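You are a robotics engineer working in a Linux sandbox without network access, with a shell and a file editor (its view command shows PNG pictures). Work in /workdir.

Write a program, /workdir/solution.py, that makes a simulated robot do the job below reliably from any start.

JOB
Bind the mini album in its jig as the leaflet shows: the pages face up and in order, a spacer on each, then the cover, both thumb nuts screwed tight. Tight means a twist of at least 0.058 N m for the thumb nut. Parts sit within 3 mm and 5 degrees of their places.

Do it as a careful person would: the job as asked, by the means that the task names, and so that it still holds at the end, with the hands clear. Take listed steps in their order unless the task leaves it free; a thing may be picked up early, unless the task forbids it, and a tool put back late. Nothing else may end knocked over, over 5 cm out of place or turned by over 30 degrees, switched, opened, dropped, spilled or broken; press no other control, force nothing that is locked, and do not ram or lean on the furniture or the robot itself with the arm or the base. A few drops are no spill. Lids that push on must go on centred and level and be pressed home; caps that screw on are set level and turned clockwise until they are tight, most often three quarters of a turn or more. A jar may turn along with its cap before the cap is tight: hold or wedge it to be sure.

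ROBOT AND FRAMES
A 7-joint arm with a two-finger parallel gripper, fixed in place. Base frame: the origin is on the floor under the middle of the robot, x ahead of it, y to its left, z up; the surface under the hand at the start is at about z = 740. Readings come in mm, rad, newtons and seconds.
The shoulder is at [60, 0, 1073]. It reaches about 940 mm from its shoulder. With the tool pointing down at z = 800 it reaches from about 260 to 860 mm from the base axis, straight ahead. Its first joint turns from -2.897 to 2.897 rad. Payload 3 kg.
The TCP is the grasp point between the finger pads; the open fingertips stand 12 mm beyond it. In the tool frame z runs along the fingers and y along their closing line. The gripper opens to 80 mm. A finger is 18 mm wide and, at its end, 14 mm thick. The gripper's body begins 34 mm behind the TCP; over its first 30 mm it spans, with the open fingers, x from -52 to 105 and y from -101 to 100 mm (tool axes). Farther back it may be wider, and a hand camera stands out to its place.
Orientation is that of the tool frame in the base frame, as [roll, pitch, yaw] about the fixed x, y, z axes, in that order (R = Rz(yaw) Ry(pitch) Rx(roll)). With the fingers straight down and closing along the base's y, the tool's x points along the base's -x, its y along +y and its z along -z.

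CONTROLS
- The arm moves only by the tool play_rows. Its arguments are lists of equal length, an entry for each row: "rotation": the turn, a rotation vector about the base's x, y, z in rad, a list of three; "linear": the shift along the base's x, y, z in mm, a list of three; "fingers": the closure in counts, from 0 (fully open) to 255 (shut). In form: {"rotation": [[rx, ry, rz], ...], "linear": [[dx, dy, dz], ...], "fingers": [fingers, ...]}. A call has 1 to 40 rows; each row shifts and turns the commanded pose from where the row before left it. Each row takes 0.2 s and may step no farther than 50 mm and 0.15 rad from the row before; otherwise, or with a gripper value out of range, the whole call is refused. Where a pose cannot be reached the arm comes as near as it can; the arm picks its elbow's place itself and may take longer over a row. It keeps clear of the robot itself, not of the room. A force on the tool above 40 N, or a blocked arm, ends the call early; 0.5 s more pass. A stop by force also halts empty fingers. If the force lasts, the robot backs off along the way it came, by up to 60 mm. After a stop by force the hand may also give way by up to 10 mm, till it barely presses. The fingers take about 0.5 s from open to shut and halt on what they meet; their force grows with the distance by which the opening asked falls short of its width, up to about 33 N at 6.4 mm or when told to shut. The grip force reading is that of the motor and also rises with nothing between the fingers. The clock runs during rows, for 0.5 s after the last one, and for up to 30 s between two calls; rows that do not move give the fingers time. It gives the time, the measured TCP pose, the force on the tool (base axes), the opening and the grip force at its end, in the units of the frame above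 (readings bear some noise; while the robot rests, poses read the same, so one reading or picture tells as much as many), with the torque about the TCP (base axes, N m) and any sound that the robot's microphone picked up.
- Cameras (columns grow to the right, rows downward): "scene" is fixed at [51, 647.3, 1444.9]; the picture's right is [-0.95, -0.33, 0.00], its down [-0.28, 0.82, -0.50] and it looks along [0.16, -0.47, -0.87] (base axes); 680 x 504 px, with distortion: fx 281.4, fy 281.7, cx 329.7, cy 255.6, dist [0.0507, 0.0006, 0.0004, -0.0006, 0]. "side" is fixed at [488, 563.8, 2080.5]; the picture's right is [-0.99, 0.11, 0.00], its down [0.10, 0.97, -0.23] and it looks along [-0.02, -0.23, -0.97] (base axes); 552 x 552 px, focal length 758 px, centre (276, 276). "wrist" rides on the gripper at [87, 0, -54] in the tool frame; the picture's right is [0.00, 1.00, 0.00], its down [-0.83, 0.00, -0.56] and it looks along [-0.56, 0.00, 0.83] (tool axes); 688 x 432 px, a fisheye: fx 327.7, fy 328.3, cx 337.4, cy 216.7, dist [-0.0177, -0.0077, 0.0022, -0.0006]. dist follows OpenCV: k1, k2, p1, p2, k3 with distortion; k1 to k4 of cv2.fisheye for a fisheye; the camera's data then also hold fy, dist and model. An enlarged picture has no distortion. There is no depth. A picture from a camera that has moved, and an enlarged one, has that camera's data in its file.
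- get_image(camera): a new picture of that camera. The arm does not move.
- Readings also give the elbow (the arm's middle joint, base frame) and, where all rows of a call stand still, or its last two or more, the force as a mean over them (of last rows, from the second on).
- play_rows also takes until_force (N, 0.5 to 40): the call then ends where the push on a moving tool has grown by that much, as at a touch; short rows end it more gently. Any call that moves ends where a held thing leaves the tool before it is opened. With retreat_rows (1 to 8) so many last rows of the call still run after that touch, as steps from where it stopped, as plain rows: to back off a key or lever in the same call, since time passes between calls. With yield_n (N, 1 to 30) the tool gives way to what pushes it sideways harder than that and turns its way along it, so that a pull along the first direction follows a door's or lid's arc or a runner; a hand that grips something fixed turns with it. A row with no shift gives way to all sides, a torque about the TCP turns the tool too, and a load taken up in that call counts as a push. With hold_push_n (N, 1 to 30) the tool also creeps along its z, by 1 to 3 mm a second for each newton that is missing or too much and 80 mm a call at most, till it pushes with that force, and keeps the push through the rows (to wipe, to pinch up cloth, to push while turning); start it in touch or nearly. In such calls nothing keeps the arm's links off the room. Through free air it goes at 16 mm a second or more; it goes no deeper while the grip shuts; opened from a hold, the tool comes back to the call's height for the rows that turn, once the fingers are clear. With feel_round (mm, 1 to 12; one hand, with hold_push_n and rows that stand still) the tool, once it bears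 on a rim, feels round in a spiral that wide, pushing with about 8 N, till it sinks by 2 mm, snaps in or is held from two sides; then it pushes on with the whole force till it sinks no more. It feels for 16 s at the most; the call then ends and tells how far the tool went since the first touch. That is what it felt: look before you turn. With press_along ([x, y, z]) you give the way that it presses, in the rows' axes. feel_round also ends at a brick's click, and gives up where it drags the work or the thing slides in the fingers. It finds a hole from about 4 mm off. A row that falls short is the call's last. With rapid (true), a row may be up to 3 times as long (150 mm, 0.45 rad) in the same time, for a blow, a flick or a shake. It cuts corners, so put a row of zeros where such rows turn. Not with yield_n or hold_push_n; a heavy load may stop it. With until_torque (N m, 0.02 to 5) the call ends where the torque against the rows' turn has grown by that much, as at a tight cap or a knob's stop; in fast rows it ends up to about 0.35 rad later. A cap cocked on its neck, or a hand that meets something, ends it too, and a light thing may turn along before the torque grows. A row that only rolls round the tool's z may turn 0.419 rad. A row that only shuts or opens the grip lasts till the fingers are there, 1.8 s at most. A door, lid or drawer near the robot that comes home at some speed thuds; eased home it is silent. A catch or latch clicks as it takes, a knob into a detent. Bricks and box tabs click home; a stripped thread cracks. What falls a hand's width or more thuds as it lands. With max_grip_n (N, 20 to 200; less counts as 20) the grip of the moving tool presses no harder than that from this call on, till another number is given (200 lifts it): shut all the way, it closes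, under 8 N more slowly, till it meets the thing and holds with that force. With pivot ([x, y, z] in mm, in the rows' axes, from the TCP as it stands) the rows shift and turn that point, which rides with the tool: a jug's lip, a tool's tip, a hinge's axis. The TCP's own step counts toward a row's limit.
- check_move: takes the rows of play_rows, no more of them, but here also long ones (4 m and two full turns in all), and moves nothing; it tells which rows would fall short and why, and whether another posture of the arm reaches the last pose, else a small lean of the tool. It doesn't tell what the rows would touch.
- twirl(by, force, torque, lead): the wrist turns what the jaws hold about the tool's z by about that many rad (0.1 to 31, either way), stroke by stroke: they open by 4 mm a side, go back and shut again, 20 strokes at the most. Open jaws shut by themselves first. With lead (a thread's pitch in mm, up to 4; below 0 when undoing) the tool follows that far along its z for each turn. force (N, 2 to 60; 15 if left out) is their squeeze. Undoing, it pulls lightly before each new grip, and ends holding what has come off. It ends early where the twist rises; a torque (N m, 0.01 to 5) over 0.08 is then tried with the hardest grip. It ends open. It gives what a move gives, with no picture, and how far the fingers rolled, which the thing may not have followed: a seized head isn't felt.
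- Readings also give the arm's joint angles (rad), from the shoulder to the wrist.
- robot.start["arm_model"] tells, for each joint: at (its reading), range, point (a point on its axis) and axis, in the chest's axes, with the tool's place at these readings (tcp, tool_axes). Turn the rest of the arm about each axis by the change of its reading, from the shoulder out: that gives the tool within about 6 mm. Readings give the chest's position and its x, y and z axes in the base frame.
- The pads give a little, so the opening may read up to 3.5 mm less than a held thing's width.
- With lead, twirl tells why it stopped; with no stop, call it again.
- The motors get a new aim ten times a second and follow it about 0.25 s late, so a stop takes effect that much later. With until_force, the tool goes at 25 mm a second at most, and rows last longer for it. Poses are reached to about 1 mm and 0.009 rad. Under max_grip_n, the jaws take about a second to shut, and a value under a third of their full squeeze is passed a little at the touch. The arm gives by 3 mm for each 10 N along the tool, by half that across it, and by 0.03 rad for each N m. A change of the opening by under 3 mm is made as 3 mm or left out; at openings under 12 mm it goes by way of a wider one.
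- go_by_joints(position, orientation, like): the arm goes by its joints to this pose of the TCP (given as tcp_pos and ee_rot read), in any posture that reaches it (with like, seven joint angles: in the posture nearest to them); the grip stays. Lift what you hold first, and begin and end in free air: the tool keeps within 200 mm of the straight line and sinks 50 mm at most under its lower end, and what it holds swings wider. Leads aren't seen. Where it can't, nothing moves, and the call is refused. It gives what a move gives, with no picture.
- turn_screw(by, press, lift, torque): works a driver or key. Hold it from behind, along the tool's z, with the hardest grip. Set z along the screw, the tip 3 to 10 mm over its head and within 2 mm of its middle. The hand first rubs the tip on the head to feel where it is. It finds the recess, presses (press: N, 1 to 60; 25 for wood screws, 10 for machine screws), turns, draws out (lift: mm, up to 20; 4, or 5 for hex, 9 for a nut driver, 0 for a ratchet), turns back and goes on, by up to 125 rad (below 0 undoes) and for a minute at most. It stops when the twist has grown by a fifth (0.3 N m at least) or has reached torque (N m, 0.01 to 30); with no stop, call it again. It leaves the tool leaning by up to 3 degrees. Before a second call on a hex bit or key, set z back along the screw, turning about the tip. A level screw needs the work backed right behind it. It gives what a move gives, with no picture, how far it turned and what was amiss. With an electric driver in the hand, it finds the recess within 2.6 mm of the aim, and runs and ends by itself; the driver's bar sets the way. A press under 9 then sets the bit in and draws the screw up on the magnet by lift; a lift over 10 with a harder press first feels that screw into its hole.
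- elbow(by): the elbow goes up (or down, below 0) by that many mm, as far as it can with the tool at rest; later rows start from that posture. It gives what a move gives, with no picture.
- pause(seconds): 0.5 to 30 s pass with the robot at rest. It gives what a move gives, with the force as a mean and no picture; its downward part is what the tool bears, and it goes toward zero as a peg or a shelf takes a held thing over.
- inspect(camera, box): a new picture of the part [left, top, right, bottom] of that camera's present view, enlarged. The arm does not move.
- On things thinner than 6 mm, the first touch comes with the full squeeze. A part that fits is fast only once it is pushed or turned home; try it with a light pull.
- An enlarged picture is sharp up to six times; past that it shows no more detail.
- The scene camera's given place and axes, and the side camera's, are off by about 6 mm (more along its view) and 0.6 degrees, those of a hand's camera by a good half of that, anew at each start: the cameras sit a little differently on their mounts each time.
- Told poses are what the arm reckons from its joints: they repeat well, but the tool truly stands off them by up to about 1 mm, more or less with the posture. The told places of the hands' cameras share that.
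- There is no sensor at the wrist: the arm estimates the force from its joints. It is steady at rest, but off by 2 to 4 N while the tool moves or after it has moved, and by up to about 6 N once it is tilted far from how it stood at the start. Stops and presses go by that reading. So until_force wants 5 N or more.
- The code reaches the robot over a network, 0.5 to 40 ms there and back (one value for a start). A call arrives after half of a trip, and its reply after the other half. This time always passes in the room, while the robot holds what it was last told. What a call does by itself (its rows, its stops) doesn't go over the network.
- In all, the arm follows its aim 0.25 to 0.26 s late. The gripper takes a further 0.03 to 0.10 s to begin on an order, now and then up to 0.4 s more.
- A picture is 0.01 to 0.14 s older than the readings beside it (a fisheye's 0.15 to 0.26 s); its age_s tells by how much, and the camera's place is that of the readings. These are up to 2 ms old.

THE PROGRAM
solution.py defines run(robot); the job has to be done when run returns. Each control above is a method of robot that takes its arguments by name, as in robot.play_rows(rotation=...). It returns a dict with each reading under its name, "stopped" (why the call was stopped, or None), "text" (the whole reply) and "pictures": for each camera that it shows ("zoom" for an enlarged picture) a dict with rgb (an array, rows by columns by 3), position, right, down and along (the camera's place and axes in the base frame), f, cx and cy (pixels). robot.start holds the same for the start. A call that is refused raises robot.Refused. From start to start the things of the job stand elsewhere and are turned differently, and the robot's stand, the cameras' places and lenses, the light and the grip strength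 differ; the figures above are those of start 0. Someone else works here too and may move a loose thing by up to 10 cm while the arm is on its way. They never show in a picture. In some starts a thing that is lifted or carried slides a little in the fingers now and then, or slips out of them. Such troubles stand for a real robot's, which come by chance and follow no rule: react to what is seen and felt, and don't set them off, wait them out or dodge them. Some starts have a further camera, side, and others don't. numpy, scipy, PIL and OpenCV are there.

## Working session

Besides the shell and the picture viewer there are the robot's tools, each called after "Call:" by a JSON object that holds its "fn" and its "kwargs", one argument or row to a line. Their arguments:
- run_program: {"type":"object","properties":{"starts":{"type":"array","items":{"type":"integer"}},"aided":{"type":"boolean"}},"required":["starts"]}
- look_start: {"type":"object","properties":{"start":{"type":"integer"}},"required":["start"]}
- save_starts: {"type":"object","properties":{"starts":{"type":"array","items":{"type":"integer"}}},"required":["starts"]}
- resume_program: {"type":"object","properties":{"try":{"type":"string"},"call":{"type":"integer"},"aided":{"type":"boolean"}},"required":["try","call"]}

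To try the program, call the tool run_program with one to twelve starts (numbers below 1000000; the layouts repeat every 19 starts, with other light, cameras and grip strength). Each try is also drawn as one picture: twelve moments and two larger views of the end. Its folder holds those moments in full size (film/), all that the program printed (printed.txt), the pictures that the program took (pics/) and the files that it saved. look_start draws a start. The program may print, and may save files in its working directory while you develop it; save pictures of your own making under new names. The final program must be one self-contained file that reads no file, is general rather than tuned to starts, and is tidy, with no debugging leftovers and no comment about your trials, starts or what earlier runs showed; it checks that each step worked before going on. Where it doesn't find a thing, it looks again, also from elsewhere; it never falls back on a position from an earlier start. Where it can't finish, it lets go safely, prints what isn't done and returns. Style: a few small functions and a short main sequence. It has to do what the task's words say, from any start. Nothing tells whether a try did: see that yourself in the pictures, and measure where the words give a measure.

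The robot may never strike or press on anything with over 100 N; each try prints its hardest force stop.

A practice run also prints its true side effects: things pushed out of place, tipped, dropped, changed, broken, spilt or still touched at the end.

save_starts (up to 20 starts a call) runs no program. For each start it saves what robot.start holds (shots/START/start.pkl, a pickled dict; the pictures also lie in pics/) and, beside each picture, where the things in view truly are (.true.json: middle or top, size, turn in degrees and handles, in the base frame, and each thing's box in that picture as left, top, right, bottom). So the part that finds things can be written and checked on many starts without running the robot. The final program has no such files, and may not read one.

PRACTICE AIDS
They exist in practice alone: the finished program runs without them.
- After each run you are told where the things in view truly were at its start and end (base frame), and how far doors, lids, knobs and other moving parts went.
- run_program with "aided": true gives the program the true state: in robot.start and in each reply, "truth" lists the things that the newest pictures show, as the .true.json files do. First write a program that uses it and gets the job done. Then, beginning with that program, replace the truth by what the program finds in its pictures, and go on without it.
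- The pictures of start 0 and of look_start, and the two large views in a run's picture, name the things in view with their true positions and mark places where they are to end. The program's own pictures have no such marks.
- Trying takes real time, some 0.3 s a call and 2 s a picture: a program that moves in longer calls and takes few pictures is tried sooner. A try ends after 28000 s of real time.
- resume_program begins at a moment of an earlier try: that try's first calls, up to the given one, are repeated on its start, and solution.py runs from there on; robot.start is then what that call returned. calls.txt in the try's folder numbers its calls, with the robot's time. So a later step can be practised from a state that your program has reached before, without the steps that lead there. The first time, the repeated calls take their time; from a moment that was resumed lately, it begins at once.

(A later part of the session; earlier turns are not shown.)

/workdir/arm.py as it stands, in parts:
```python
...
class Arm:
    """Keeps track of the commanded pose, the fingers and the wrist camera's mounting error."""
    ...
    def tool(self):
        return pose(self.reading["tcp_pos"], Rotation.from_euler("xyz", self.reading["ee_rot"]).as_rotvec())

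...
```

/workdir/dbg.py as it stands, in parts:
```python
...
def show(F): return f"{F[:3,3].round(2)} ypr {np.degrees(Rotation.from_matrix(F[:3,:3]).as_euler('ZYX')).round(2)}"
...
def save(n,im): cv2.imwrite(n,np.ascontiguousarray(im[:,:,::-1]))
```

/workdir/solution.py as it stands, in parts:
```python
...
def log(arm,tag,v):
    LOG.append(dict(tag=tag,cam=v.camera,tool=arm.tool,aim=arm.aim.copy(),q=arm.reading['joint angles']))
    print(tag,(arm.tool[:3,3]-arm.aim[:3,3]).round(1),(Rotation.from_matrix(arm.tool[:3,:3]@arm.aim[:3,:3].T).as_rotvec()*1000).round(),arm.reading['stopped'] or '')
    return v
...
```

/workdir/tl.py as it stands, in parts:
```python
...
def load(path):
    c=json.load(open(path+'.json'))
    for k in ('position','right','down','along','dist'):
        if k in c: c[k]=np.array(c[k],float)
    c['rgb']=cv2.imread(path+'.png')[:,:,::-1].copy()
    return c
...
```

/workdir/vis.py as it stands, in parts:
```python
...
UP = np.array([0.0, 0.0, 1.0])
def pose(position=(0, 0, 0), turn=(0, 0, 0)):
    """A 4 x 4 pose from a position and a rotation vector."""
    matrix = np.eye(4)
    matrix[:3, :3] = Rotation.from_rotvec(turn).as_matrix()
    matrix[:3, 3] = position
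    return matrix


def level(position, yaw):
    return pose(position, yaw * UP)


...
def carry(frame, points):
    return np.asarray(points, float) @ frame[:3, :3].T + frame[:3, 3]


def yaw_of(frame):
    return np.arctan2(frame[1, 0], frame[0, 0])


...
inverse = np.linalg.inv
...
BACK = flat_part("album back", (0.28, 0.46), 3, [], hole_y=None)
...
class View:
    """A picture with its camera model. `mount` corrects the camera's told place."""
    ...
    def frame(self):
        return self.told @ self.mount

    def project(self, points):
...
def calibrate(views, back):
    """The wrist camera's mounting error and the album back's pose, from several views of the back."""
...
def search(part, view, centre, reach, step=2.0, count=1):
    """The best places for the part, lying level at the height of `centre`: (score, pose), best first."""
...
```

```bash
cd /workdir && cat dbg.py && cat tl.py && tail -n 80 solution.py && ls runs
```

```text
from vis import *
import pickle
np.set_printoptions(suppress=True,precision=2,linewidth=200)
def show(F): return f"{F[:3,3].round(2)} ypr {np.degrees(Rotation.from_matrix(F[:3,:3]).as_euler('ZYX')).round(2)}"
def overlay(part,view,F,reach=0.5,scale=1,im=None):
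    if im is None: im=cv2.resize(view.camera['rgb'],None,fx=scale,fy=scale,interpolation=cv2.INTER_CUBIC)
    P,_,_=edge_points(part,view,F)
    for u in view.project(carry(F,P)): cv2.circle(im,tuple(int(x) for x in np.round(((u+.5)*scale-.5)*16)),12,(255,255,255),-1,cv2.LINE_AA,4)
    for u in match_edges(part,view,F,reach)[1]: cv2.circle(im,tuple(int(x) for x in np.round(((u+.5)*scale-.5)*16)),12,(0,255,0),-1,cv2.LINE_AA,4)
    return im
def save(n,im): cv2.imwrite(n,np.ascontiguousarray(im[:,:,::-1]))
import numpy as np, cv2, json
def load(path):
    c=json.load(open(path+'.json'))
    for k in ('position','right','down','along','dist'):
        if k in c: c[k]=np.array(c[k],float)
    c['rgb']=cv2.imread(path+'.png')[:,:,::-1].copy()
    return c
def project(c,P):
    P=np.asarray(P,float); d=P-c['position']
    x,y,z=d@c['right'],d@c['down'],d@c['along']
    m=c.get('model')
    if m=='fisheye':
        r=np.hypot(x,y)+1e-9; t=np.arctan2(r,z); k=c['dist']
        td=t*(1+k[0]*t**2+k[1]*t**4+k[2]*t**6+k[3]*t**8); u,v=x/r*td,y/r*td
    else:
        z=np.maximum(z,1e-3); u,v=x/z,y/z
        if 'dist' in c:
            k1,k2,p1,p2,k3=c['dist']; r2=u*u+v*v; s=1+k1*r2+k2*r2**2+k3*r2**3
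            u,v=u*s+2*p1*u*v+p2*(r2+2*u*u),v*s+p1*(r2+2*v*v)+2*p2*u*v
    return np.stack([c['cx']+c['f']*u,c['cy']+c.get('fy',c['f'])*v],-1)
def ortho(c,centre,yaw,size,res,grid=None):
    w,h=int(size[0]/res),int(size[1]/res)
    ex=np.array([np.cos(yaw),np.sin(yaw),0]); ey=np.array([-np.sin(yaw),np.cos(yaw),0])
    X,Y=np.meshgrid((np.arange(w)-w/2)*res,-(np.arange(h)-h/2)*res)
    uv=project(c,np.array(centre,float)+X[...,None]*ex+Y[...,None]*ey).astype(np.float32)
    im=cv2.remap(c['rgb'],uv[...,0],uv[...,1],cv2.INTER_CUBIC)
    if grid:
        for g in range(-200,201,grid):
            x=int(round(w/2+g/res)); y=int(round(h/2-g/res))
            if 0<=x<w: im[::4,x]=(0,255,255); cv2.putText(im,str(g),(x+2,12),0,0.35,(0,255,255))
            if 0<=y<h: im[y,::4]=(0,255,255); cv2.putText(im,str(g),(2,y-2),0,0.35,(0,255,255))
    return im
def save(n,im): cv2.imwrite(n,np.ascontiguousarray(im[:,:,::-1]))
        return pose(self.reading["tcp_pos"], Rotation.from_euler("xyz", self.reading["ee_rot"]).as_rotvec())

    def play(self, poses, **options):
        """One row for each pose. The robot rounds rows, so what is rounded off goes into the next."""
        for first in range(0, len(poses), 40):
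            shifts, turns = [], []
            for target in poses[first:first + 40]:
                shifts.append(np.round(target[:3, 3] - self.aim[:3, 3], 1))
                turns.append(np.round(Rotation.from_matrix(target[:3, :3] @ self.aim[:3, :3].T).as_rotvec(), 3))
                position = self.aim[:3, 3] + shifts[-1]
                self.aim = pose(turn=turns[-1]) @ self.aim
                self.aim[:3, 3] = position
            self.reading = self.robot.play_rows(rotation=np.array(turns).tolist(), linear=np.array(shifts).tolist(),
                                                fingers=[self.fingers] * len(turns), **options)
            if self.reading["stopped"]:
                self.aim = self.tool
                return False
        return True

    def move(self, *targets, step=35, rest=0, **options):
        poses, start = [], self.aim
        for target in targets:
            poses += path(start, target, step)
            start = target
        return self.play(poses + [start] * rest, **options)

    def look(self, box=None):
        if box is None:
            return View(self.robot.get_image(camera="wrist")["pictures"]["wrist"], self.mount)
        return View(self.robot.inspect(camera="wrist", box=box)["pictures"]["zoom"], self.mount)


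def wrap(angle):
    return (angle + np.pi) % (2 * np.pi) - np.pi


def wrist_twist(tool):
    """About how far the last joint stands from the middle of its range at this tool pose."""
    return wrap(yaw_of(tool) + np.pi - np.arctan2(tool[1, 3], tool[0, 3] - 60) - np.pi / 4)


def path(start, end, step):
    """Poses along a straight line, turning the way that stays within the wrist's range."""
    shift = end[:3, 3] - start[:3, 3]
    spin = wrap(yaw_of(end) - yaw_of(start))
    spin += 2 * np.pi * np.round((wrist_twist(end) - wrist_twist(start) - spin) / (2 * np.pi))
    lean = Rotation.from_matrix((pose(turn=spin * UP) @ start)[:3, :3].T @ end[:3, :3]).as_rotvec()
    count = int(np.ceil(max(np.linalg.norm(shift) / step, (abs(spin) + np.linalg.norm(lean)) / 0.14, 1)))
    poses = []
    for part in np.arange(1, count + 1) / count:
        poses.append(pose(turn=part * spin * UP) @ start @ pose(turn=part * lean))
        poses[-1][:3, 3] = start[:3, 3] + part * shift
    return poses

import pickle
LOG=[]
def log(arm,tag,v):
    LOG.append(dict(tag=tag,cam=v.camera,tool=arm.tool,aim=arm.aim.copy(),q=arm.reading['joint angles']))
    print(tag,(arm.tool[:3,3]-arm.aim[:3,3]).round(1),(Rotation.from_matrix(arm.tool[:3,:3]@arm.aim[:3,:3].T).as_rotvec()*1000).round(),arm.reading['stopped'] or '')
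    return v
BOX=[184,70,494,420]
def run(robot):
    arm=Arm(robot)
    s,B=search(BACK,View(robot.start['pictures']['scene']),np.array([250,0,759]),700,4)[0]
    if B[:3,1]@B[:3,3]<0: B=B@pose(turn=np.pi*UP)
    Q=B@pose(turn=np.pi/2*UP)
    arm.move(hand_over(Q,(-40,0,290))@pose(turn=(0,0.5,0)),rest=2)
    v=log(arm,'over',arm.look())
    s,F=search(BACK,v,B[:3,3],100)[0]; F,q=fit(BACK,v,F)
    if F[:3,1]@F[:3,3]<0: F=F@pose(turn=np.pi*UP)
    B=level([*F[:2,3],759],yaw_of(F)); Q=B@pose(turn=np.pi/2*UP)
    arm.move(hand_over(Q,(-20,0,290)),rest=2); log(arm,'over',arm.look())
    for dy,tx,ty,z in ((np.pi/2,0,0,111),(np.pi,0,0,71),(np.pi/2,0,0.5,91),(0,0.4,0.4,91),(0,-0.4,0.4,91),(0,0,0,91),(0,0,0,56)):
        arm.move(hand_over(B@pose(turn=dy*UP),(0,0,z))@pose(turn=(tx,ty,0)))
        log(arm,'quick',arm.look(BOX))
        arm.move(arm.aim,rest=3)
        log(arm,'cal',arm.look(BOX))
    log(arm,'native',arm.look())
    arm.move(hand_over(B,(0,0,150)))
    pickle.dump((B,LOG),open('log.pkl','wb'))
002_start0
003_start0
004_start0
005_start0
006_start0
006_start11
006_start3
006_start9
```

View /workdir/start0/pics/000_scene.png

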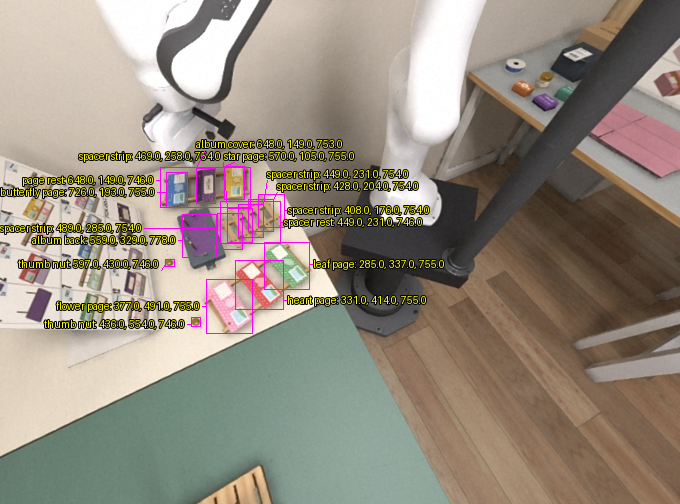

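```bash
cd /workdir && cat explore3.py | head -150; ls v; cat shots/0/pics/*scene*.true.json | head -c 3000
```

```text
import numpy as np, pickle
from scipy.spatial.transform import Rotation as Rot
np.set_printoptions(suppress=True,linewidth=200)
def down(yaw):
    return Rot.from_euler('z',yaw)*Rot.from_euler('y',np.pi)
class Arm:
    def __init__(s,robot):
        s.r=robot; s.last=robot.start; s.f=0; s.cp=s.p; s.cR=s.R
    @property
    def p(s): return np.array(s.last['tcp_pos'])
    @property
    def R(s): return Rot.from_euler('xyz',s.last['ee_rot'])
    def rows(s,lin,rot,tag='',**kw):
        s.last=s.r.play_rows(rotation=[list(map(float,w)) for w in rot],linear=[list(map(float,d)) for d in lin],fingers=[s.f]*len(lin),**kw)
        for d,w in zip(lin,rot): s.cp=s.cp+d; s.cR=Rot.from_rotvec(w)*s.cR
        print(tag,'err',(s.p-s.cp).round(1),((s.R*s.cR.inv()).as_rotvec()*1000).round(),'q',(np.array(s.last['joint angles'])*1000).round().astype(int),s.last['stopped'] or '')
    def go(s,p,R=None,step=40,tag='go',**kw):
        R=s.cR if R is None else R
        d=np.array(p,float)-s.cp; w=(R*s.cR.inv()).as_rotvec()
        n=int(max(1,np.ceil(np.linalg.norm(d)/step),np.ceil(np.linalg.norm(w)/0.14)))
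        s.rows([d/n]*n,[w/n]*n,tag,**kw)
    def dither(s,v,n,hold=1):
        v=np.array(v,float); amp=[(-1)**k*(1-k/n) for k in range(n+1)]
        amp=np.repeat(amp,hold)
        st=np.diff([0]+list(amp))[:,None]*v
        s.rows(st[:,:3],st[:,3:],f'dither{n},{hold}')
def run(robot):
    a=Arm(robot)
    T=robot.start['truth']
    b=[t for t in T if t['name']=='album back'][0]; c=np.array(b['centre']); c[2]=0; y=np.radians(b['yaw'])
    ex=np.array([np.cos(y),np.sin(y),0]); ey=np.array([-np.sin(y),np.cos(y),0]); ez=np.array([0,0,1.])
    a.go(c+900*ez,down(y)); a.go(c+840*ez)
    for d in (ex,ey):
        for sg in (1,-1):
            for k in range(6): a.rows([0.4*sg*d],[np.zeros(3)],f'step{sg}')
    for sg in (1,-1):
        for k in range(5): a.rows([np.zeros(3)],[0.004*sg*ez],f'yaw{sg}')
    for k in range(4): a.rows([-3*ez],[np.zeros(3)],'down')
    a.rows([np.zeros(3)]*3,[np.zeros(3)]*3,'still')
    rng=np.random.default_rng(0)
    for k in range(9):
        a.go(c+850*ez+rng.normal(0,10,3)); a.go(c+830*ez)
        v=np.r_[1.5*ey+1.5*ez,0.012*ex+0.012*ey+0.012*ez]
        a.dither(v,*((6,1),(12,1),(6,2))[k%3])
    a.go(c+21*ey-45*ex+835*ez-40*ey,down(y+np.pi/2)*Rot.from_euler('y',-0.3))
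    r=robot.get_image(camera='wrist')['pictures']['wrist']
    import sys; sys.path.insert(0,'/workdir')
    d=c+21*ey-45*ex+792*ez-r['position']; x,yy,z=d@r['right'],d@r['down'],d@r['along']; t=np.arctan2(np.hypot(x,yy),z)
    u,v=r['cx']+r['f']*t*x/np.hypot(x,yy),r['cy']+r['f']*t*yy/np.hypot(x,yy)
    robot.inspect(camera='wrist',box=[int(u-55),int(v-55),int(u+55),int(v+55)])
    robot.inspect(camera='wrist',box=[150,295,260,405])
    a.go(c+900*ez,down(y))
a.png
b.png
scene0.png
scene1.png
scene2.png
side0.png
side1.png
side2.png
wrist0.png
wrist1.png
wrist2.png
{"time_s": 0.0, "things": [{"name": "heart page", "centre": [331.0, 414.0, 755.0], "size": [140.0, 58.0, 6.0], "yaw": -29.0, "tilt": 0, "foot_top_z": [752.0, 758.0], "box": [235, 260, 283, 309]}, {"name": "spacer strip", "centre": [408.0, 176.0, 754.0], "size": [140.0, 16.0, 4.0], "yaw": -37.0, "tilt": 0, "foot_top_z": [752.0, 756.0], "box": [258, 194, 284, 227]}, {"name": "star page", "centre": [570.0, 105.0, 755.0], "size": [140.0, 58.0, 6.0], "yaw": -64.0, "tilt": 0, "foot_top_z": [752.0, 758.0], "box": [224, 166, 244, 199]}, {"name": "spacer strip", "centre": [428.0, 204.0, 754.0], "size": [140.0, 16.0, 4.0], "yaw": -37.0, "tilt": 0, "foot_top_z": [752.0, 756.0], "box": [248, 199, 273, 231]}, {"name": "leaf page", "centre": [285.0, 337.0, 755.0], "size": [140.0, 58.0, 6.0], "yaw": -32.0, "tilt": 0, "foot_top_z": [752.0, 758.0], "box": [264, 242, 309, 289]}, {"name": "spacer strip", "centre": [449.0, 231.0, 754.0], "size": [140.0, 16.0, 4.0], "yaw": -37.0, "tilt": 0, "foot_top_z": [752.0, 756.0], "box": [238, 204, 263, 237]}, {"name": "butterfly page", "centre": [726.0, 193.0, 755.0], "size": [140.0, 58.0, 6.0], "yaw": -58.0, "tilt": 0, "foot_top_z": [752.0, 758.0], "box": [166, 172, 187, 207]}, {"name": "spacer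 strip", "centre": [469.0, 258.0, 754.0], "size": [140.0, 16.0, 4.0], "yaw": -37.0, "tilt": 0, "foot_top_z": [752.0, 756.0], "box": [227, 208, 252, 242]}, {"name": "flower page", "centre": [377.0, 491.0, 755.0], "size": [140.0, 58.0, 6.0], "yaw": -33.0, "tilt": 0, "foot_top_z": [752.0, 758.0], "box": [206, 279, 252, 333]}, {"name": "spacer strip", "centre": [489.0, 285.0, 754.0], "size": [140.0, 16.0, 4.0], "yaw": -37.0, "tilt": 0, "foot_top_z": [752.0, 756.0], "box": [217, 213, 242, 249]}, {"name": "album cover", "centre": [648.0, 149.0, 753.0], "size": [140.0, 58.0, 3.0], "yaw": -60.0, "tilt": 0, "foot_top_z": [752.0, 755.0], "box": [196, 168, 215, 203]}, {"name": "thumb nut", "centre": [436.0, 554.0, 746.0], "size": [18.0, 18.0, 12.0], "yaw": 18.0, "tilt": 0, "foot_top_z": [740.0, 752.0], "box": [191, 317, 200, 326]}, {"name": "thumb nut", "centre": [597.0, 430.0, 746.0], "size": [18.0, 18.0, 12.0], "yaw": 108.0, "tilt": 0, "foot_top_z": [740.0, 752.0], "box": [165, 259, 174, 266]}, {"name": "spacer rest", "centre": [449.0, 231.0, 746.0], "size": [70.0, 165.0, 12.0], "yaw": -37.0, "tilt": 0, "foot_top_z": [740.0, 752.0], "box": [220, 201, 280, 243]}, {"name": "album back", "centre": [559.0, 329.0, 778.0], "size": [140.0, 58.0, 44.0], "yaw": -45.0, "tilt": 0, "foot_top_z": [756.0, 800.0], "box": [182, 214, 216, 257]}, {"name": "page rest", "centre": [648.0, 149.0, 746.0], "size": [110.0, 270.0, 12.0], "yaw": -61.0, "tilt": 0, "foot_top_z": [740.0, 752.0], "box": [160, 167, 250, 207]}]}
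```

```bash
cd /workdir && cat > t8.py <<'E'
from dbg import *
L=pickle.load(open('runs/003_start0/log.pkl','rb'))
print(type(L), len(L))
L=L if isinstance(L,list) else L[1]
print([ (i,e['tag']) for i,e in enumerate(L)])
print(L[0].keys())
E
python t8.py; cat t7.py
```

```text
<class 'list'> 60
[(0, 'over'), (1, 'over'), (2, 'cal'), (3, 'cal'), (4, 'cal'), (5, 'cal'), (6, 'cal'), (7, 'cal'), (8, 'cal'), (9, 'cal'), (10, 'cal'), (11, 'cal'), (12, 'cal'), (13, 'cal'), (14, 'cal'), (15, 'cal'), (16, 'look heart'), (17, 'held heart'), (18, 'down heart'), (19, 'placed heart'), (20, 'look s'), (21, 'held s'), (22, 'down s'), (23, 'placed s'), (24, 'look star'), (25, 'held star'), (26, 'down star'), (27, 'placed star'), (28, 'look s'), (29, 'held s'), (30, 'down s'), (31, 'placed s'), (32, 'look leaf'), (33, 'held leaf'), (34, 'down leaf'), (35, 'placed leaf'), (36, 'look s'), (37, 'held s'), (38, 'down s'), (39, 'placed s'), (40, 'look butterfly'), (41, 'held butterfly'), (42, 'down butterfly'), (43, 'placed butterfly'), (44, 'look s'), (45, 'held s'), (46, 'down s'), (47, 'placed s'), (48, 'look flower'), (49, 'held flower'), (50, 'down flower'), (51, 'placed flower'), (52, 'look s'), (53, 'held s'), (54, 'down s'), (55, 'placed s'), (56, 'look album cover'), (57, 'held album cover'), (58, 'down album cover'), (59, 'placed album cover')]
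dict_keys(['tag', 'cam', 'p', 'rot', 'w', 'truth'])
from dbg import *
import vis
L=pickle.load(open('runs/003_start0/log.pkl','rb'))
B,L6=pickle.load(open(f'runs/006_start0/log.pkl','rb'))
white=View(L6[0]['cam']).white
M=pose([-2.05,-2.49,2.23])
FREE=np.array([30,30,30,1,1,1])
def edge_offsets(part,v,F):
    P,N,num=edge_points(part,v,F); m=match_edges(part,v,F,1.0); r=-misfit(v,F,m)
    idx=[np.argmin(np.linalg.norm(P-p,axis=1)) for p in m[0]]
    per=((v.project(carry(F,P[idx]+0.1*N[idx]))-v.project(carry(F,P[idx])))*m[2]).sum(1)*10
    return np.array([np.median((r/per)[num[idx]==k]) if (num[idx]==k).any() else np.nan for k in range(len(part.edges))])
ims=[]
for i,part in ((17,HEART),(25,STAR),(33,LEAF),(49,FLOWER),(57,COVER),(21,SPACER),(29,SPACER),(37,SPACER)):
    l=L[i]; T=pose(l['p'],Rotation.from_euler('xyz',l['rot']).as_rotvec())
    v=View(l['cam'],M,white); G=T@pose((0,0,6),(0,np.pi,0))
    F,q=fit(part,v,G,FREE,reaches=(5,4,3,2,1,1,.5)); print(part.name,show(inverse(G)@F),round(q,2),edge_offsets(part,v,F))
    ims.append(overlay(part,v,F))
save('v/a.png',np.hstack([ims[1],ims[4],ims[5]])[:,:])
```

```bash
cd /workdir && cat > t8.py <<'E'
from dbg import *
L=pickle.load(open('runs/003_start0/log.pkl','rb'))
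def g(i): return cv2.resize(L[i]['cam']['rgb'],(560,560))
save('v/a.png',np.vstack([np.hstack([g(i) for i in (17,18,19)]),np.hstack([g(i) for i in (21,22,23)])]))
for i in (17,18,19,21,22,23): print(L[i]['tag'],L[i]['p'])
E
python t8.py
```

```text
held heart [559.6 329.1 811.6]
down heart [559.9 329.7 797.6]
placed heart [558.1 328.5 830.2]
held s [573.8 343.2 812.5]
down s [574.  344.1 797.8]
placed s [572.6 343.7 830.5]
```

View /workdir/v/a.png

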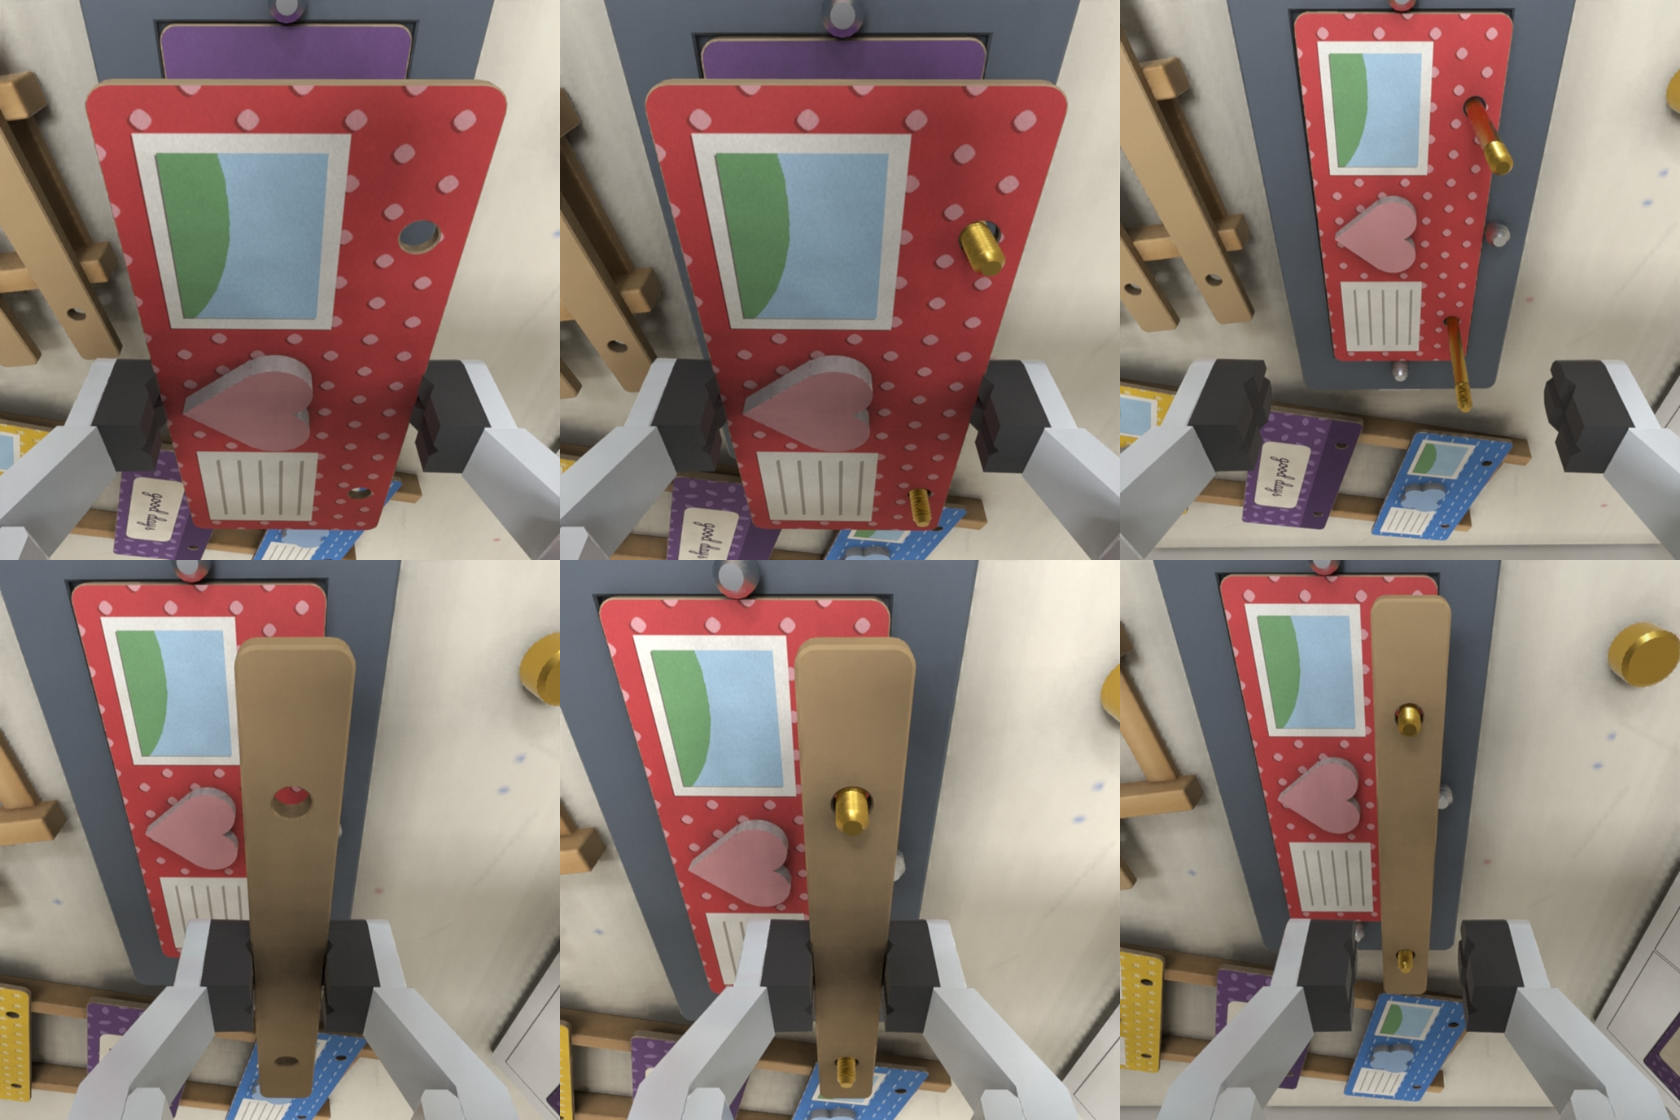

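```bash
cd /workdir && cat > t8.py <<'E'
from dbg import *
rows=[]
for s in (0,3,9):
    B,L=pickle.load(open(f'runs/006_start{s}/log.pkl','rb'))
    white=View(L[0]['cam']).white
    V=[View(l['cam'],white=white) for l in L if l['tag']=='cal']
    M,B2,r=calibrate(V,B); print(show(M),show(B2))
    row=[]
    for v in (V[-1],V[2],V[1]):
      for x in (-45,45):
        c=carry(B2,[x,21,36]); 
        d=c-v.frame[:3,3]; d/=np.linalg.norm(d); r=np.cross(d,UP); r/=np.linalg.norm(r); u=np.cross(r,d)
        a,b=np.meshgrid(np.linspace(-7,7,280),np.linspace(8,-8,320))
        uv=v.project(c+a[...,None]*r+b[...,None]*u).astype(np.float32)
        im=cv2.remap(v.camera['rgb'],uv,None,cv2.INTER_CUBIC)
        for z,rad in ((41,1.5),(40,2.5),(32,2.5)):
            for t in np.linspace(0,6.28,30):
                p=carry(B2,[x+rad*np.cos(t),21+rad*np.sin(t),z]); e=v.frame[:3,3]
                p=e+(p-e)*((c-e)@d)/((p-e)@d)
                cv2.circle(im,(int(140+20*(p-c)@r),int(160-20*(p-c)@u)),1,(0,255,255),-1)
        row.append(im)
    rows.append(np.hstack(row))
save('v/a.png',np.vstack(rows))
E
python t8.py
```

```text
[-2.05 -2.49  2.23] ypr [-0.07 -0.49 -0.18] [558.85 328.66 757.83] ypr [-45.09  -0.54   0.47]
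[ 0.02  2.49 -1.44] ypr [ 0.29 -0.08 -0.02] [213.39 527.75 759.07] ypr [-0.08  0.03  0.06]
[-0.72  0.32 -3.08] ypr [ 0.27  0.04 -0.06] [ 257.64 -488.68  758.68] ypr [-135.     -0.12    0.2 ]
```

View /workdir/v/a.png

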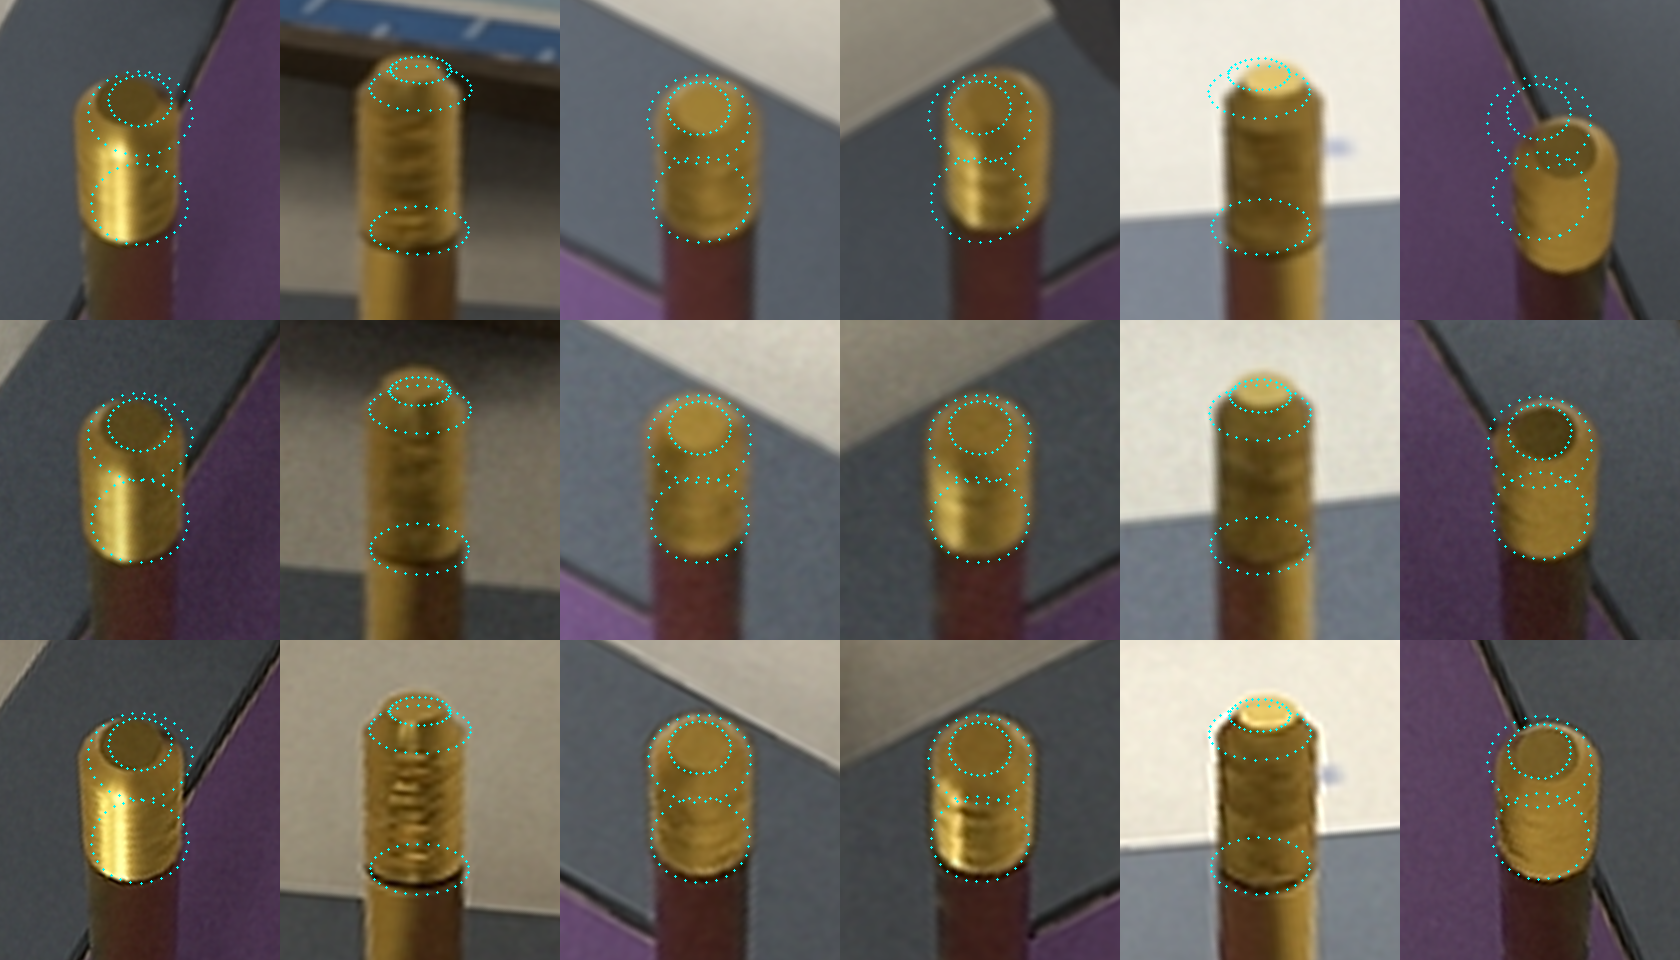

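```bash
cd /workdir && cat > t9.py <<'E'
from dbg import *
import json,glob
for s in range(19):
    T={}
    allt=[]
    for f in sorted(glob.glob(f'shots/{s}/pics/*.true.json')):
        for t in json.load(open(f))['things']:
            if not any(t['name']==u['name'] and t['centre']==u['centre'] for u in allt): allt.append(t)
    b=[t for t in allt if t['name']=='album back'][0]
    B=level(b['centre'],np.radians(b['yaw']))
    if B[:3,1]@B[:3,3]<0: B=B@pose(turn=np.pi*UP)
    f=lambda t:tuple(int(x) for x in carry(inverse(B),t['centre'])[:2].round())
    print(s,b['centre'][:2],round(np.degrees(yaw_of(B))),'nuts',[f(t) for t in allt if t['name']=='thumb nut'],[(t['name'][:8],f(t),round(t['yaw']-np.degrees(yaw_of(B)))) for t in allt if 'rest' in t['name']], {t['name'] for t in allt if not any(k in t['name'] for k in ('page','spacer','album','nut'))})
E
python t9.py; python - <<'E'
import cv2,numpy as np
ims=[]
for s,n in ((0,'scene'),(0,'side'),(3,'scene'),(9,'scene')):
    import glob
    im=cv2.imread(glob.glob(f'/workdir/shots/{s}/pics/*{n}.png')[0]); ims.append(cv2.resize(im,(850,int(850*im.shape[0]/im.shape[1])))[:630])
cv2.imwrite('/workdir/v/a.png',np.vstack([np.hstack(ims[:2]),np.hstack(ims[2:])]))
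E
```

```text
0 [559.0, 329.0] -45 nuts [(-246, 72), (-45, 98)] [('spacer r', (-8, -147), 8), ('page res', (190, -64), -16)] set()
1 [595.0, 293.0] -45 nuts [(-239, 79), (-84, 76)] [('spacer r', (-28, -134), 2), ('page res', (-221, -115), -4)] set()Traceback (most recent call last):
  File "/workdir/t9.py", line 9, in <module>
    b=[t for t in allt if t['name']=='album back'][0]
      ~~~~~~~~~~~~~~~~~~~~~~~~~~~~~~~~~~~~~~~~~~~~^^^
IndexError: list index out of range
```

View /workdir/v/a.png

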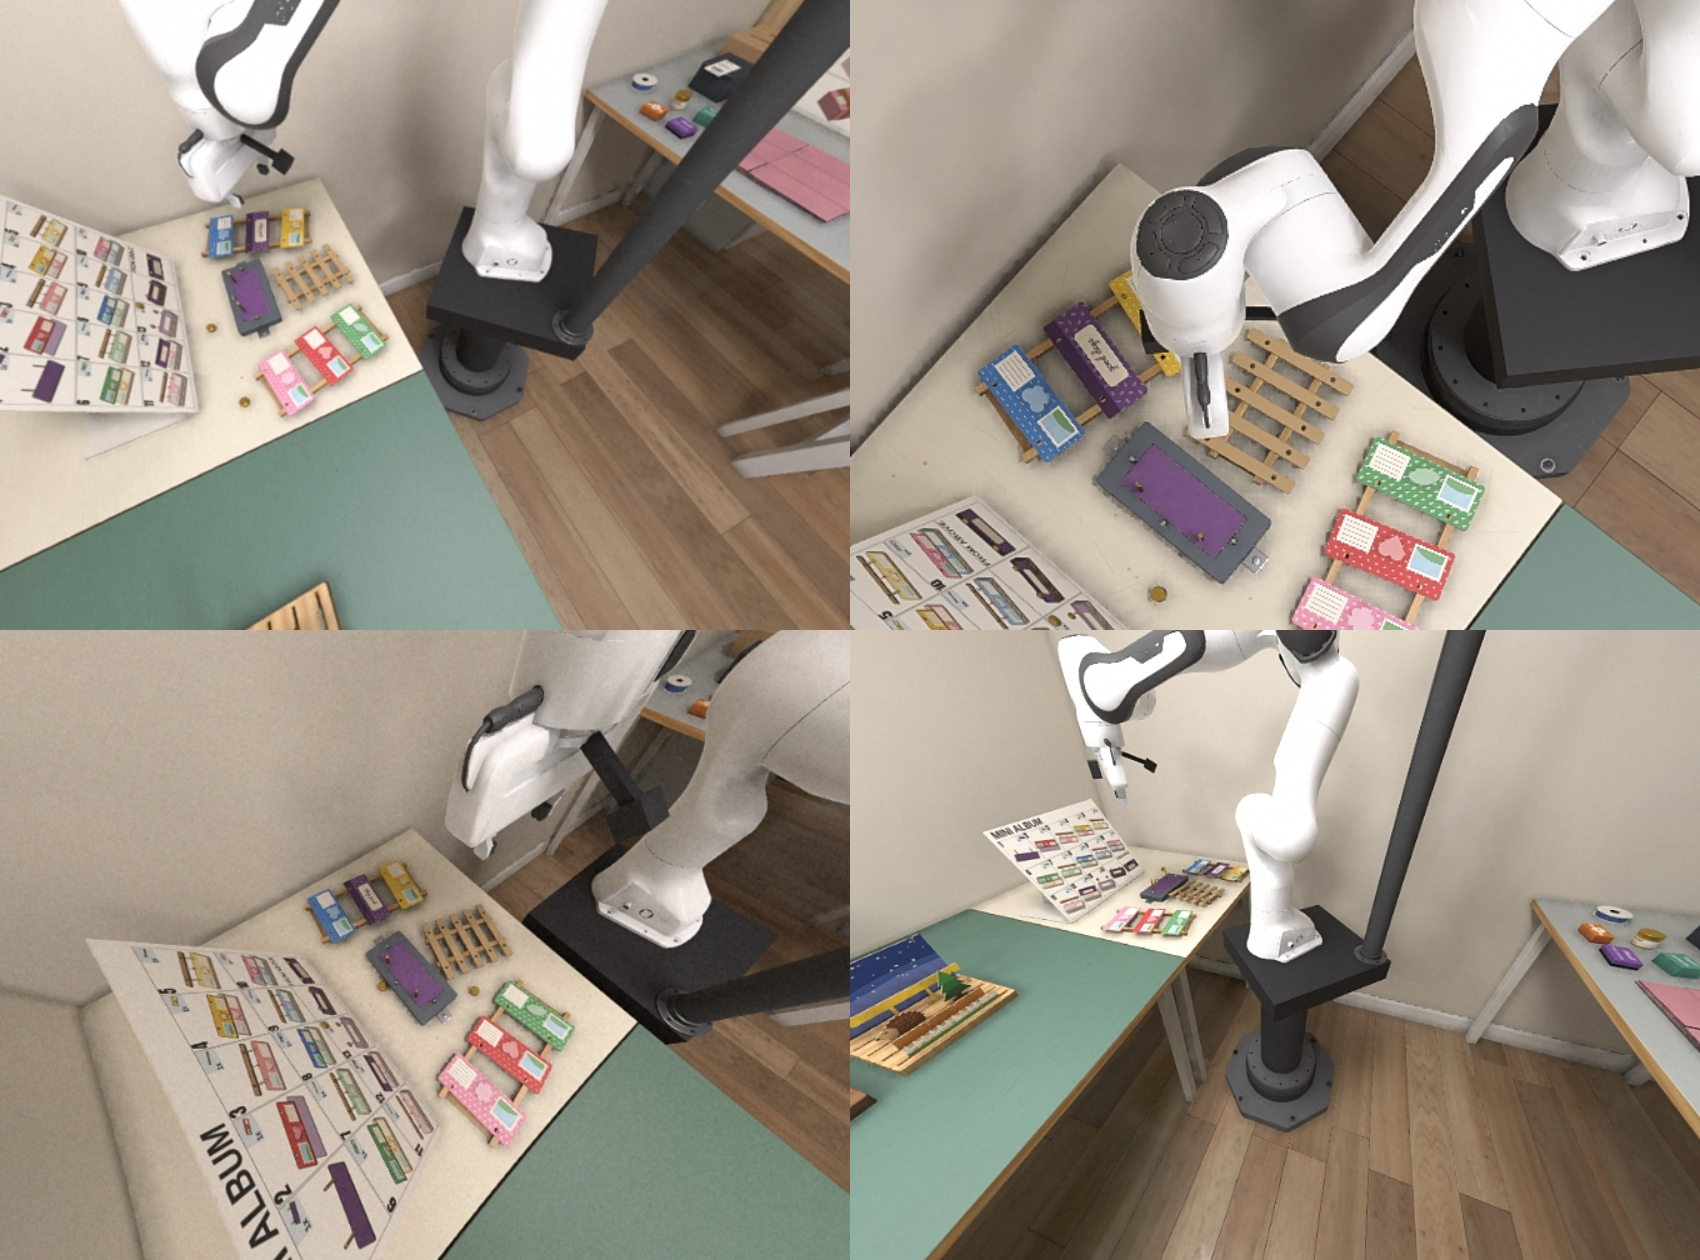

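```bash
cd /workdir && cat > t9.py <<'E'
from dbg import *
import json,glob
for s in range(19):
    T={}
    allt=[]
    for f in sorted(glob.glob(f'shots/{s}/pics/*.true.json')):
        for t in json.load(open(f))['things']:
            if not any(t['name']==u['name'] and t['centre']==u['centre'] for u in allt): allt.append(t)
    st=pickle.load(open(f'shots/{s}/start.pkl','rb'))
    sc,B=search(BACK,View(st['pictures']['scene']),np.array([250,0,759]),700,4)[0]
    b=[t for t in allt if t['name']=='album back']
    if b: B=level(b[0]['centre'],np.radians(b[0]['yaw']))
    if B[:3,1]@B[:3,3]<0: B=B@pose(turn=np.pi*UP)
    f=lambda t:tuple(int(x) for x in carry(inverse(B),t['centre'])[:2].round())
    print(s,B[:2,3].round(),round(np.degrees(yaw_of(B))),'nuts',[f(t) for t in allt if t['name']=='thumb nut'],[(t['name'][:8],f(t),round(t['yaw']-np.degrees(yaw_of(B)))) for t in allt if 'rest' in t['name']], np.round(st['tcp_pos']), carry(inverse(B),st['tcp_pos']).round())
E
python t9.py
```

```text
0 [559. 329.] -45 nuts [(-246, 72), (-45, 98)] [('spacer r', (-8, -147), 8), ('page res', (190, -64), -16)] [514. 221. 993.] [  45. -108.  215.]
1 [595. 293.] -45 nuts [(-239, 79), (-84, 76)] [('spacer r', (-28, -134), 2), ('page res', (-221, -115), -4)] [ 376.  148. 1010.] [ -53. -258.  232.]
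2 [534. 292.] -44 nuts [(86, 75), (65, -121)] [('page res', (204, -113), -7)] [ 459. -146. 1059.] [ 251. -367.  300.]
3 [213. 528.] 0 nuts [(-107, -81), (17, 58)] [('spacer r', (-13, -146), -17), ('page res', (-226, -45), 11)] [ 186.  395. 1058.] [ -27. -133.  280.]
4 [524. 293.] -45 nuts [(106, 81), (105, -139)] [('page res', (-230, -40), 4), ('spacer r', (-23, -145), 19)] [ 286.  465. 1013.] [-290.  -47.  235.]
5 [453. 364.] -45 nuts [(-60, 63), (55, 68)] [('page res', (225, -82), 5), ('spacer r', (5, -144), 13)] [ 480.   69. 1061.] [ 228. -189.  283.]
6 [ 293. -453.] -135 nuts [(-116, -112), (206, 100)] [('page res', (233, -78), -5), ('spacer r', (30, -136), -10)] [  51. -524. 1018.] [ 221. -120.  240.]
7 [453. 364.] -45 nuts [(-18, 84), (308, -40)] [('page res', (-225, -100), 3), ('spacer r', (-13, -149), 17)] [ 175.  335. 1083.] [-176. -217.  305.]
8 [630. 329.] -45 nuts [(56, 98), (214, 61)] [('spacer r', (8, -152), 22), ('page res', (223, -113), -8)] [466. 133. 995.] [  23. -254.  217.]
9 [ 258. -489.] -135 nuts [(37, 64), (147, 106)] [('page res', (-224, -87), 12), ('spacer r', (-8, -138), -10)] [ 340. -346. 1091.] [-159.  -43.  313.]
10 [ 528. -163.] -90 nuts [(-274, 152), (-95, 92)] [('page res', (-222, -84), -5), ('spacer r', (-31, -162), -3)] [ 482.  -10. 1071.] [-153.  -46.  293.]
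11 [ 542. -232.] -92 nuts [(30, 76), (47, -79)] [('page res', (-248, -143), 9)] [ 388.  139. 1095.] [-365. -166.  336.]
12 [453. 364.] -45 nuts [(-52, 98), (165, 200)] [('page res', (-238, -58), 0)] [ 376.  415. 1019.] [-90. -19. 241.]
13 [453. 364.] -45 nuts [(14, 119), (-1, 80)] [('spacer r', (-16, -129), -1), ('page res', (211, -105), -2)] [ 468.  291. 1089.] [ 62. -41. 311.]
14 [554. 264.] -44 nuts [(-302, -132), (97, -121)] [] [ 362. -155. 1055.] [ 153. -435.  296.]
15 [ 293. -453.] -135 nuts [(52, 71), (60, -204)] [('spacer r', (-52, -143), 8), ('page res', (-236, -109), -6)] [ 236. -326. 1043.] [ -49. -129.  265.]
16 [622. 332.] -44 nuts [(-77, 100), (44, 115)] [] [ 444. -146. 1096.] [ 204. -468.  338.]
17 [559. 400.] -45 nuts [(-106, 62), (-104, -39)] [('spacer r', (1, -150), 3), ('page res', (221, -81), 1)] [ 439.  205. 1065.] [  53. -223.  287.]
18 [558. 320.] -44 nuts [(-13, 101), (238, 76)] [('page res', (231, -92), -6)] [ 462. -150. 1046.] [ 257. -405.  287.]
```

```bash
cd /workdir && cat > e4.py <<'E'

import pickle
def run(robot):
    arm=Arm(robot); sv=View(robot.start['pictures']['scene']); C=sv.frame
    p=np.array([230,400,1080.]); d=p-C[:3,3]; d/=np.linalg.norm(d)
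    z=C[:3,1]-d*(d@C[:3,1]); z/=np.linalg.norm(z); L=[]
    for x in (np.cross(d,z),d,-d):
        R=np.c_[x,np.cross(z,x),z]; 
        try: r=robot.go_by_joints(position=list(p+50*z),orientation=list(Rotation.from_matrix(R).as_euler('xyz')))
        except robot.Refused as e: print(e); continue
        arm.reading=robot.pause(seconds=1)
        u,v=sv.project(p)
        L.append((arm.tool,robot.inspect(camera='scene',box=[int(u-95),int(v-70),int(u+95),int(v+70)])['pictures']['zoom']))
    pickle.dump(L,open('log.pkl','wb'))
    robot.go_by_joints(position=robot.start['tcp_pos'],orientation=robot.start['ee_rot'],like=robot.start['joint angles'])
    arm.reading=robot.pause(seconds=1); a=arm.tool
    for n,w in ((40,0.0014),(40,-0.0014),(40,0.00144),(40,0.0004)):
        arm.reading=robot.play_rows(rotation=[[0,0,w]]*n,linear=[[0,0,1.0*(-1)**k] for k in range(n)],fingers=[0]*n)
        print(w*n,Rotation.from_matrix(arm.tool[:3,:3]@a[:3,:3].T).as_rotvec().round(4)); a=arm.tool
E
cat vis.py arm.py e4.py > solution.py
```

```text
(no output)
```

Call:
{"fn": "run_program", "kwargs": {
  "starts": [0]
}}

```text
start 0: the program ran to its end; ended at 53 s after 15 calls; force stops 0; side effects: none; picture: runs/007_start0/film.png
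truly, at the start (base frame, mm): heart page middle [331.0, 414.0, 755.0], turned -29.0 degrees; spacer strip middle [408.0, 176.0, 754.0], turned -37.0 degrees; star page middle [570.0, 105.0, 755.0], turned -64.0 degrees; spacer strip middle [428.0, 204.0, 754.0], turned -37.0 degrees; leaf page middle [285.0, 337.0, 755.0], turned -32.0 degrees; spacer strip middle [449.0, 231.0, 754.0], turned -37.0 degrees; butterfly page middle [726.0, 193.0, 755.0], turned -58.0 degrees; spacer strip middle [469.0, 258.0, 754.0], turned -37.0 degrees; flower page middle [377.0, 491.0, 755.0], turned -33.0 degrees; spacer strip middle [489.0, 285.0, 754.0], turned -37.0 degrees; album cover middle [648.0, 149.0, 753.0], turned -60.0 degrees; thumb nut middle [436.0, 554.0, 746.0], turned 18.0 degrees; thumb nut middle [597.0, 430.0, 746.0], turned 108.0 degrees; spacer rest middle [449.0, 231.0, 746.0], turned -37.0 degrees; album back middle [559.0, 329.0, 778.0], turned -45.0 degrees; page rest middle [648.0, 149.0, 746.0], turned -61.0 degrees
truly, at the end (base frame, mm): heart page middle [331.0, 414.0, 755.0], turned -29.0 degrees; spacer strip middle [408.0, 176.0, 754.0], turned -37.0 degrees; star page middle [570.0, 105.0, 755.0], turned -64.0 degrees; spacer strip middle [428.0, 204.0, 754.0], turned -37.0 degrees; leaf page middle [285.0, 337.0, 755.0], turned -32.0 degrees; spacer strip middle [449.0, 231.0, 754.0], turned -37.0 degrees; butterfly page middle [726.0, 193.0, 755.0], turned -58.0 degrees; spacer strip middle [469.0, 258.0, 754.0], turned -37.0 degrees; flower page middle [377.0, 491.0, 755.0], turned -33.0 degrees; spacer strip middle [489.0, 285.0, 754.0], turned -37.0 degrees; album cover middle [648.0, 149.0, 753.0], turned -60.0 degrees; thumb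 nut middle [436.0, 554.0, 746.0], turned 18.0 degrees; thumb nut middle [597.0, 430.0, 746.0], turned 108.0 degrees; spacer rest middle [449.0, 231.0, 746.0], turned -37.0 degrees; album back middle [559.0, 329.0, 778.0], turned -45.0 degrees; page rest middle [648.0, 149.0, 746.0], turned -61.0 degrees
0.056 [-0.     0.     0.053]
-0.056 [-0.     -0.     -0.0532]
0.057600000000000005 [0.     0.     0.0532]
0.016 [-0.0021  0.0009  0.017 ]
```

```bash
cd /workdir && cat > t10.py <<'E'
from dbg import *
L=pickle.load(open('runs/007_start0/log.pkl','rb'))
ims=[]
for k,(T,cam) in enumerate(L):
    v=View(cam); a,b=np.meshgrid(np.linspace(-140,140,840),np.linspace(-150,30,540))
    P=np.dstack([a,0*a,b]) if k==0 else np.dstack([0*a,a,b])
    im=cv2.remap(cam['rgb'],v.project(carry(T,P)).astype(np.float32),None,cv2.INTER_CUBIC)
    for g in range(-140,141,20):
        im[::5,min(839,(g+140)*3)]=(255,0,0); cv2.putText(im,str(g),((g+140)*3,12),0,0.4,(255,0,0))
    for g in range(-140,31,20):
        im[(g+150)*3,::5]=(255,0,0); cv2.putText(im,str(g),(2,(g+150)*3),0,0.4,(255,0,0))
    ims.append(im)
while len(ims)<4: ims.append(0*ims[0])
save('v/a.png',np.vstack([np.hstack(ims[:2]),np.hstack(ims[2:])]))
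E
python t10.py
```

```text
(no output)
```

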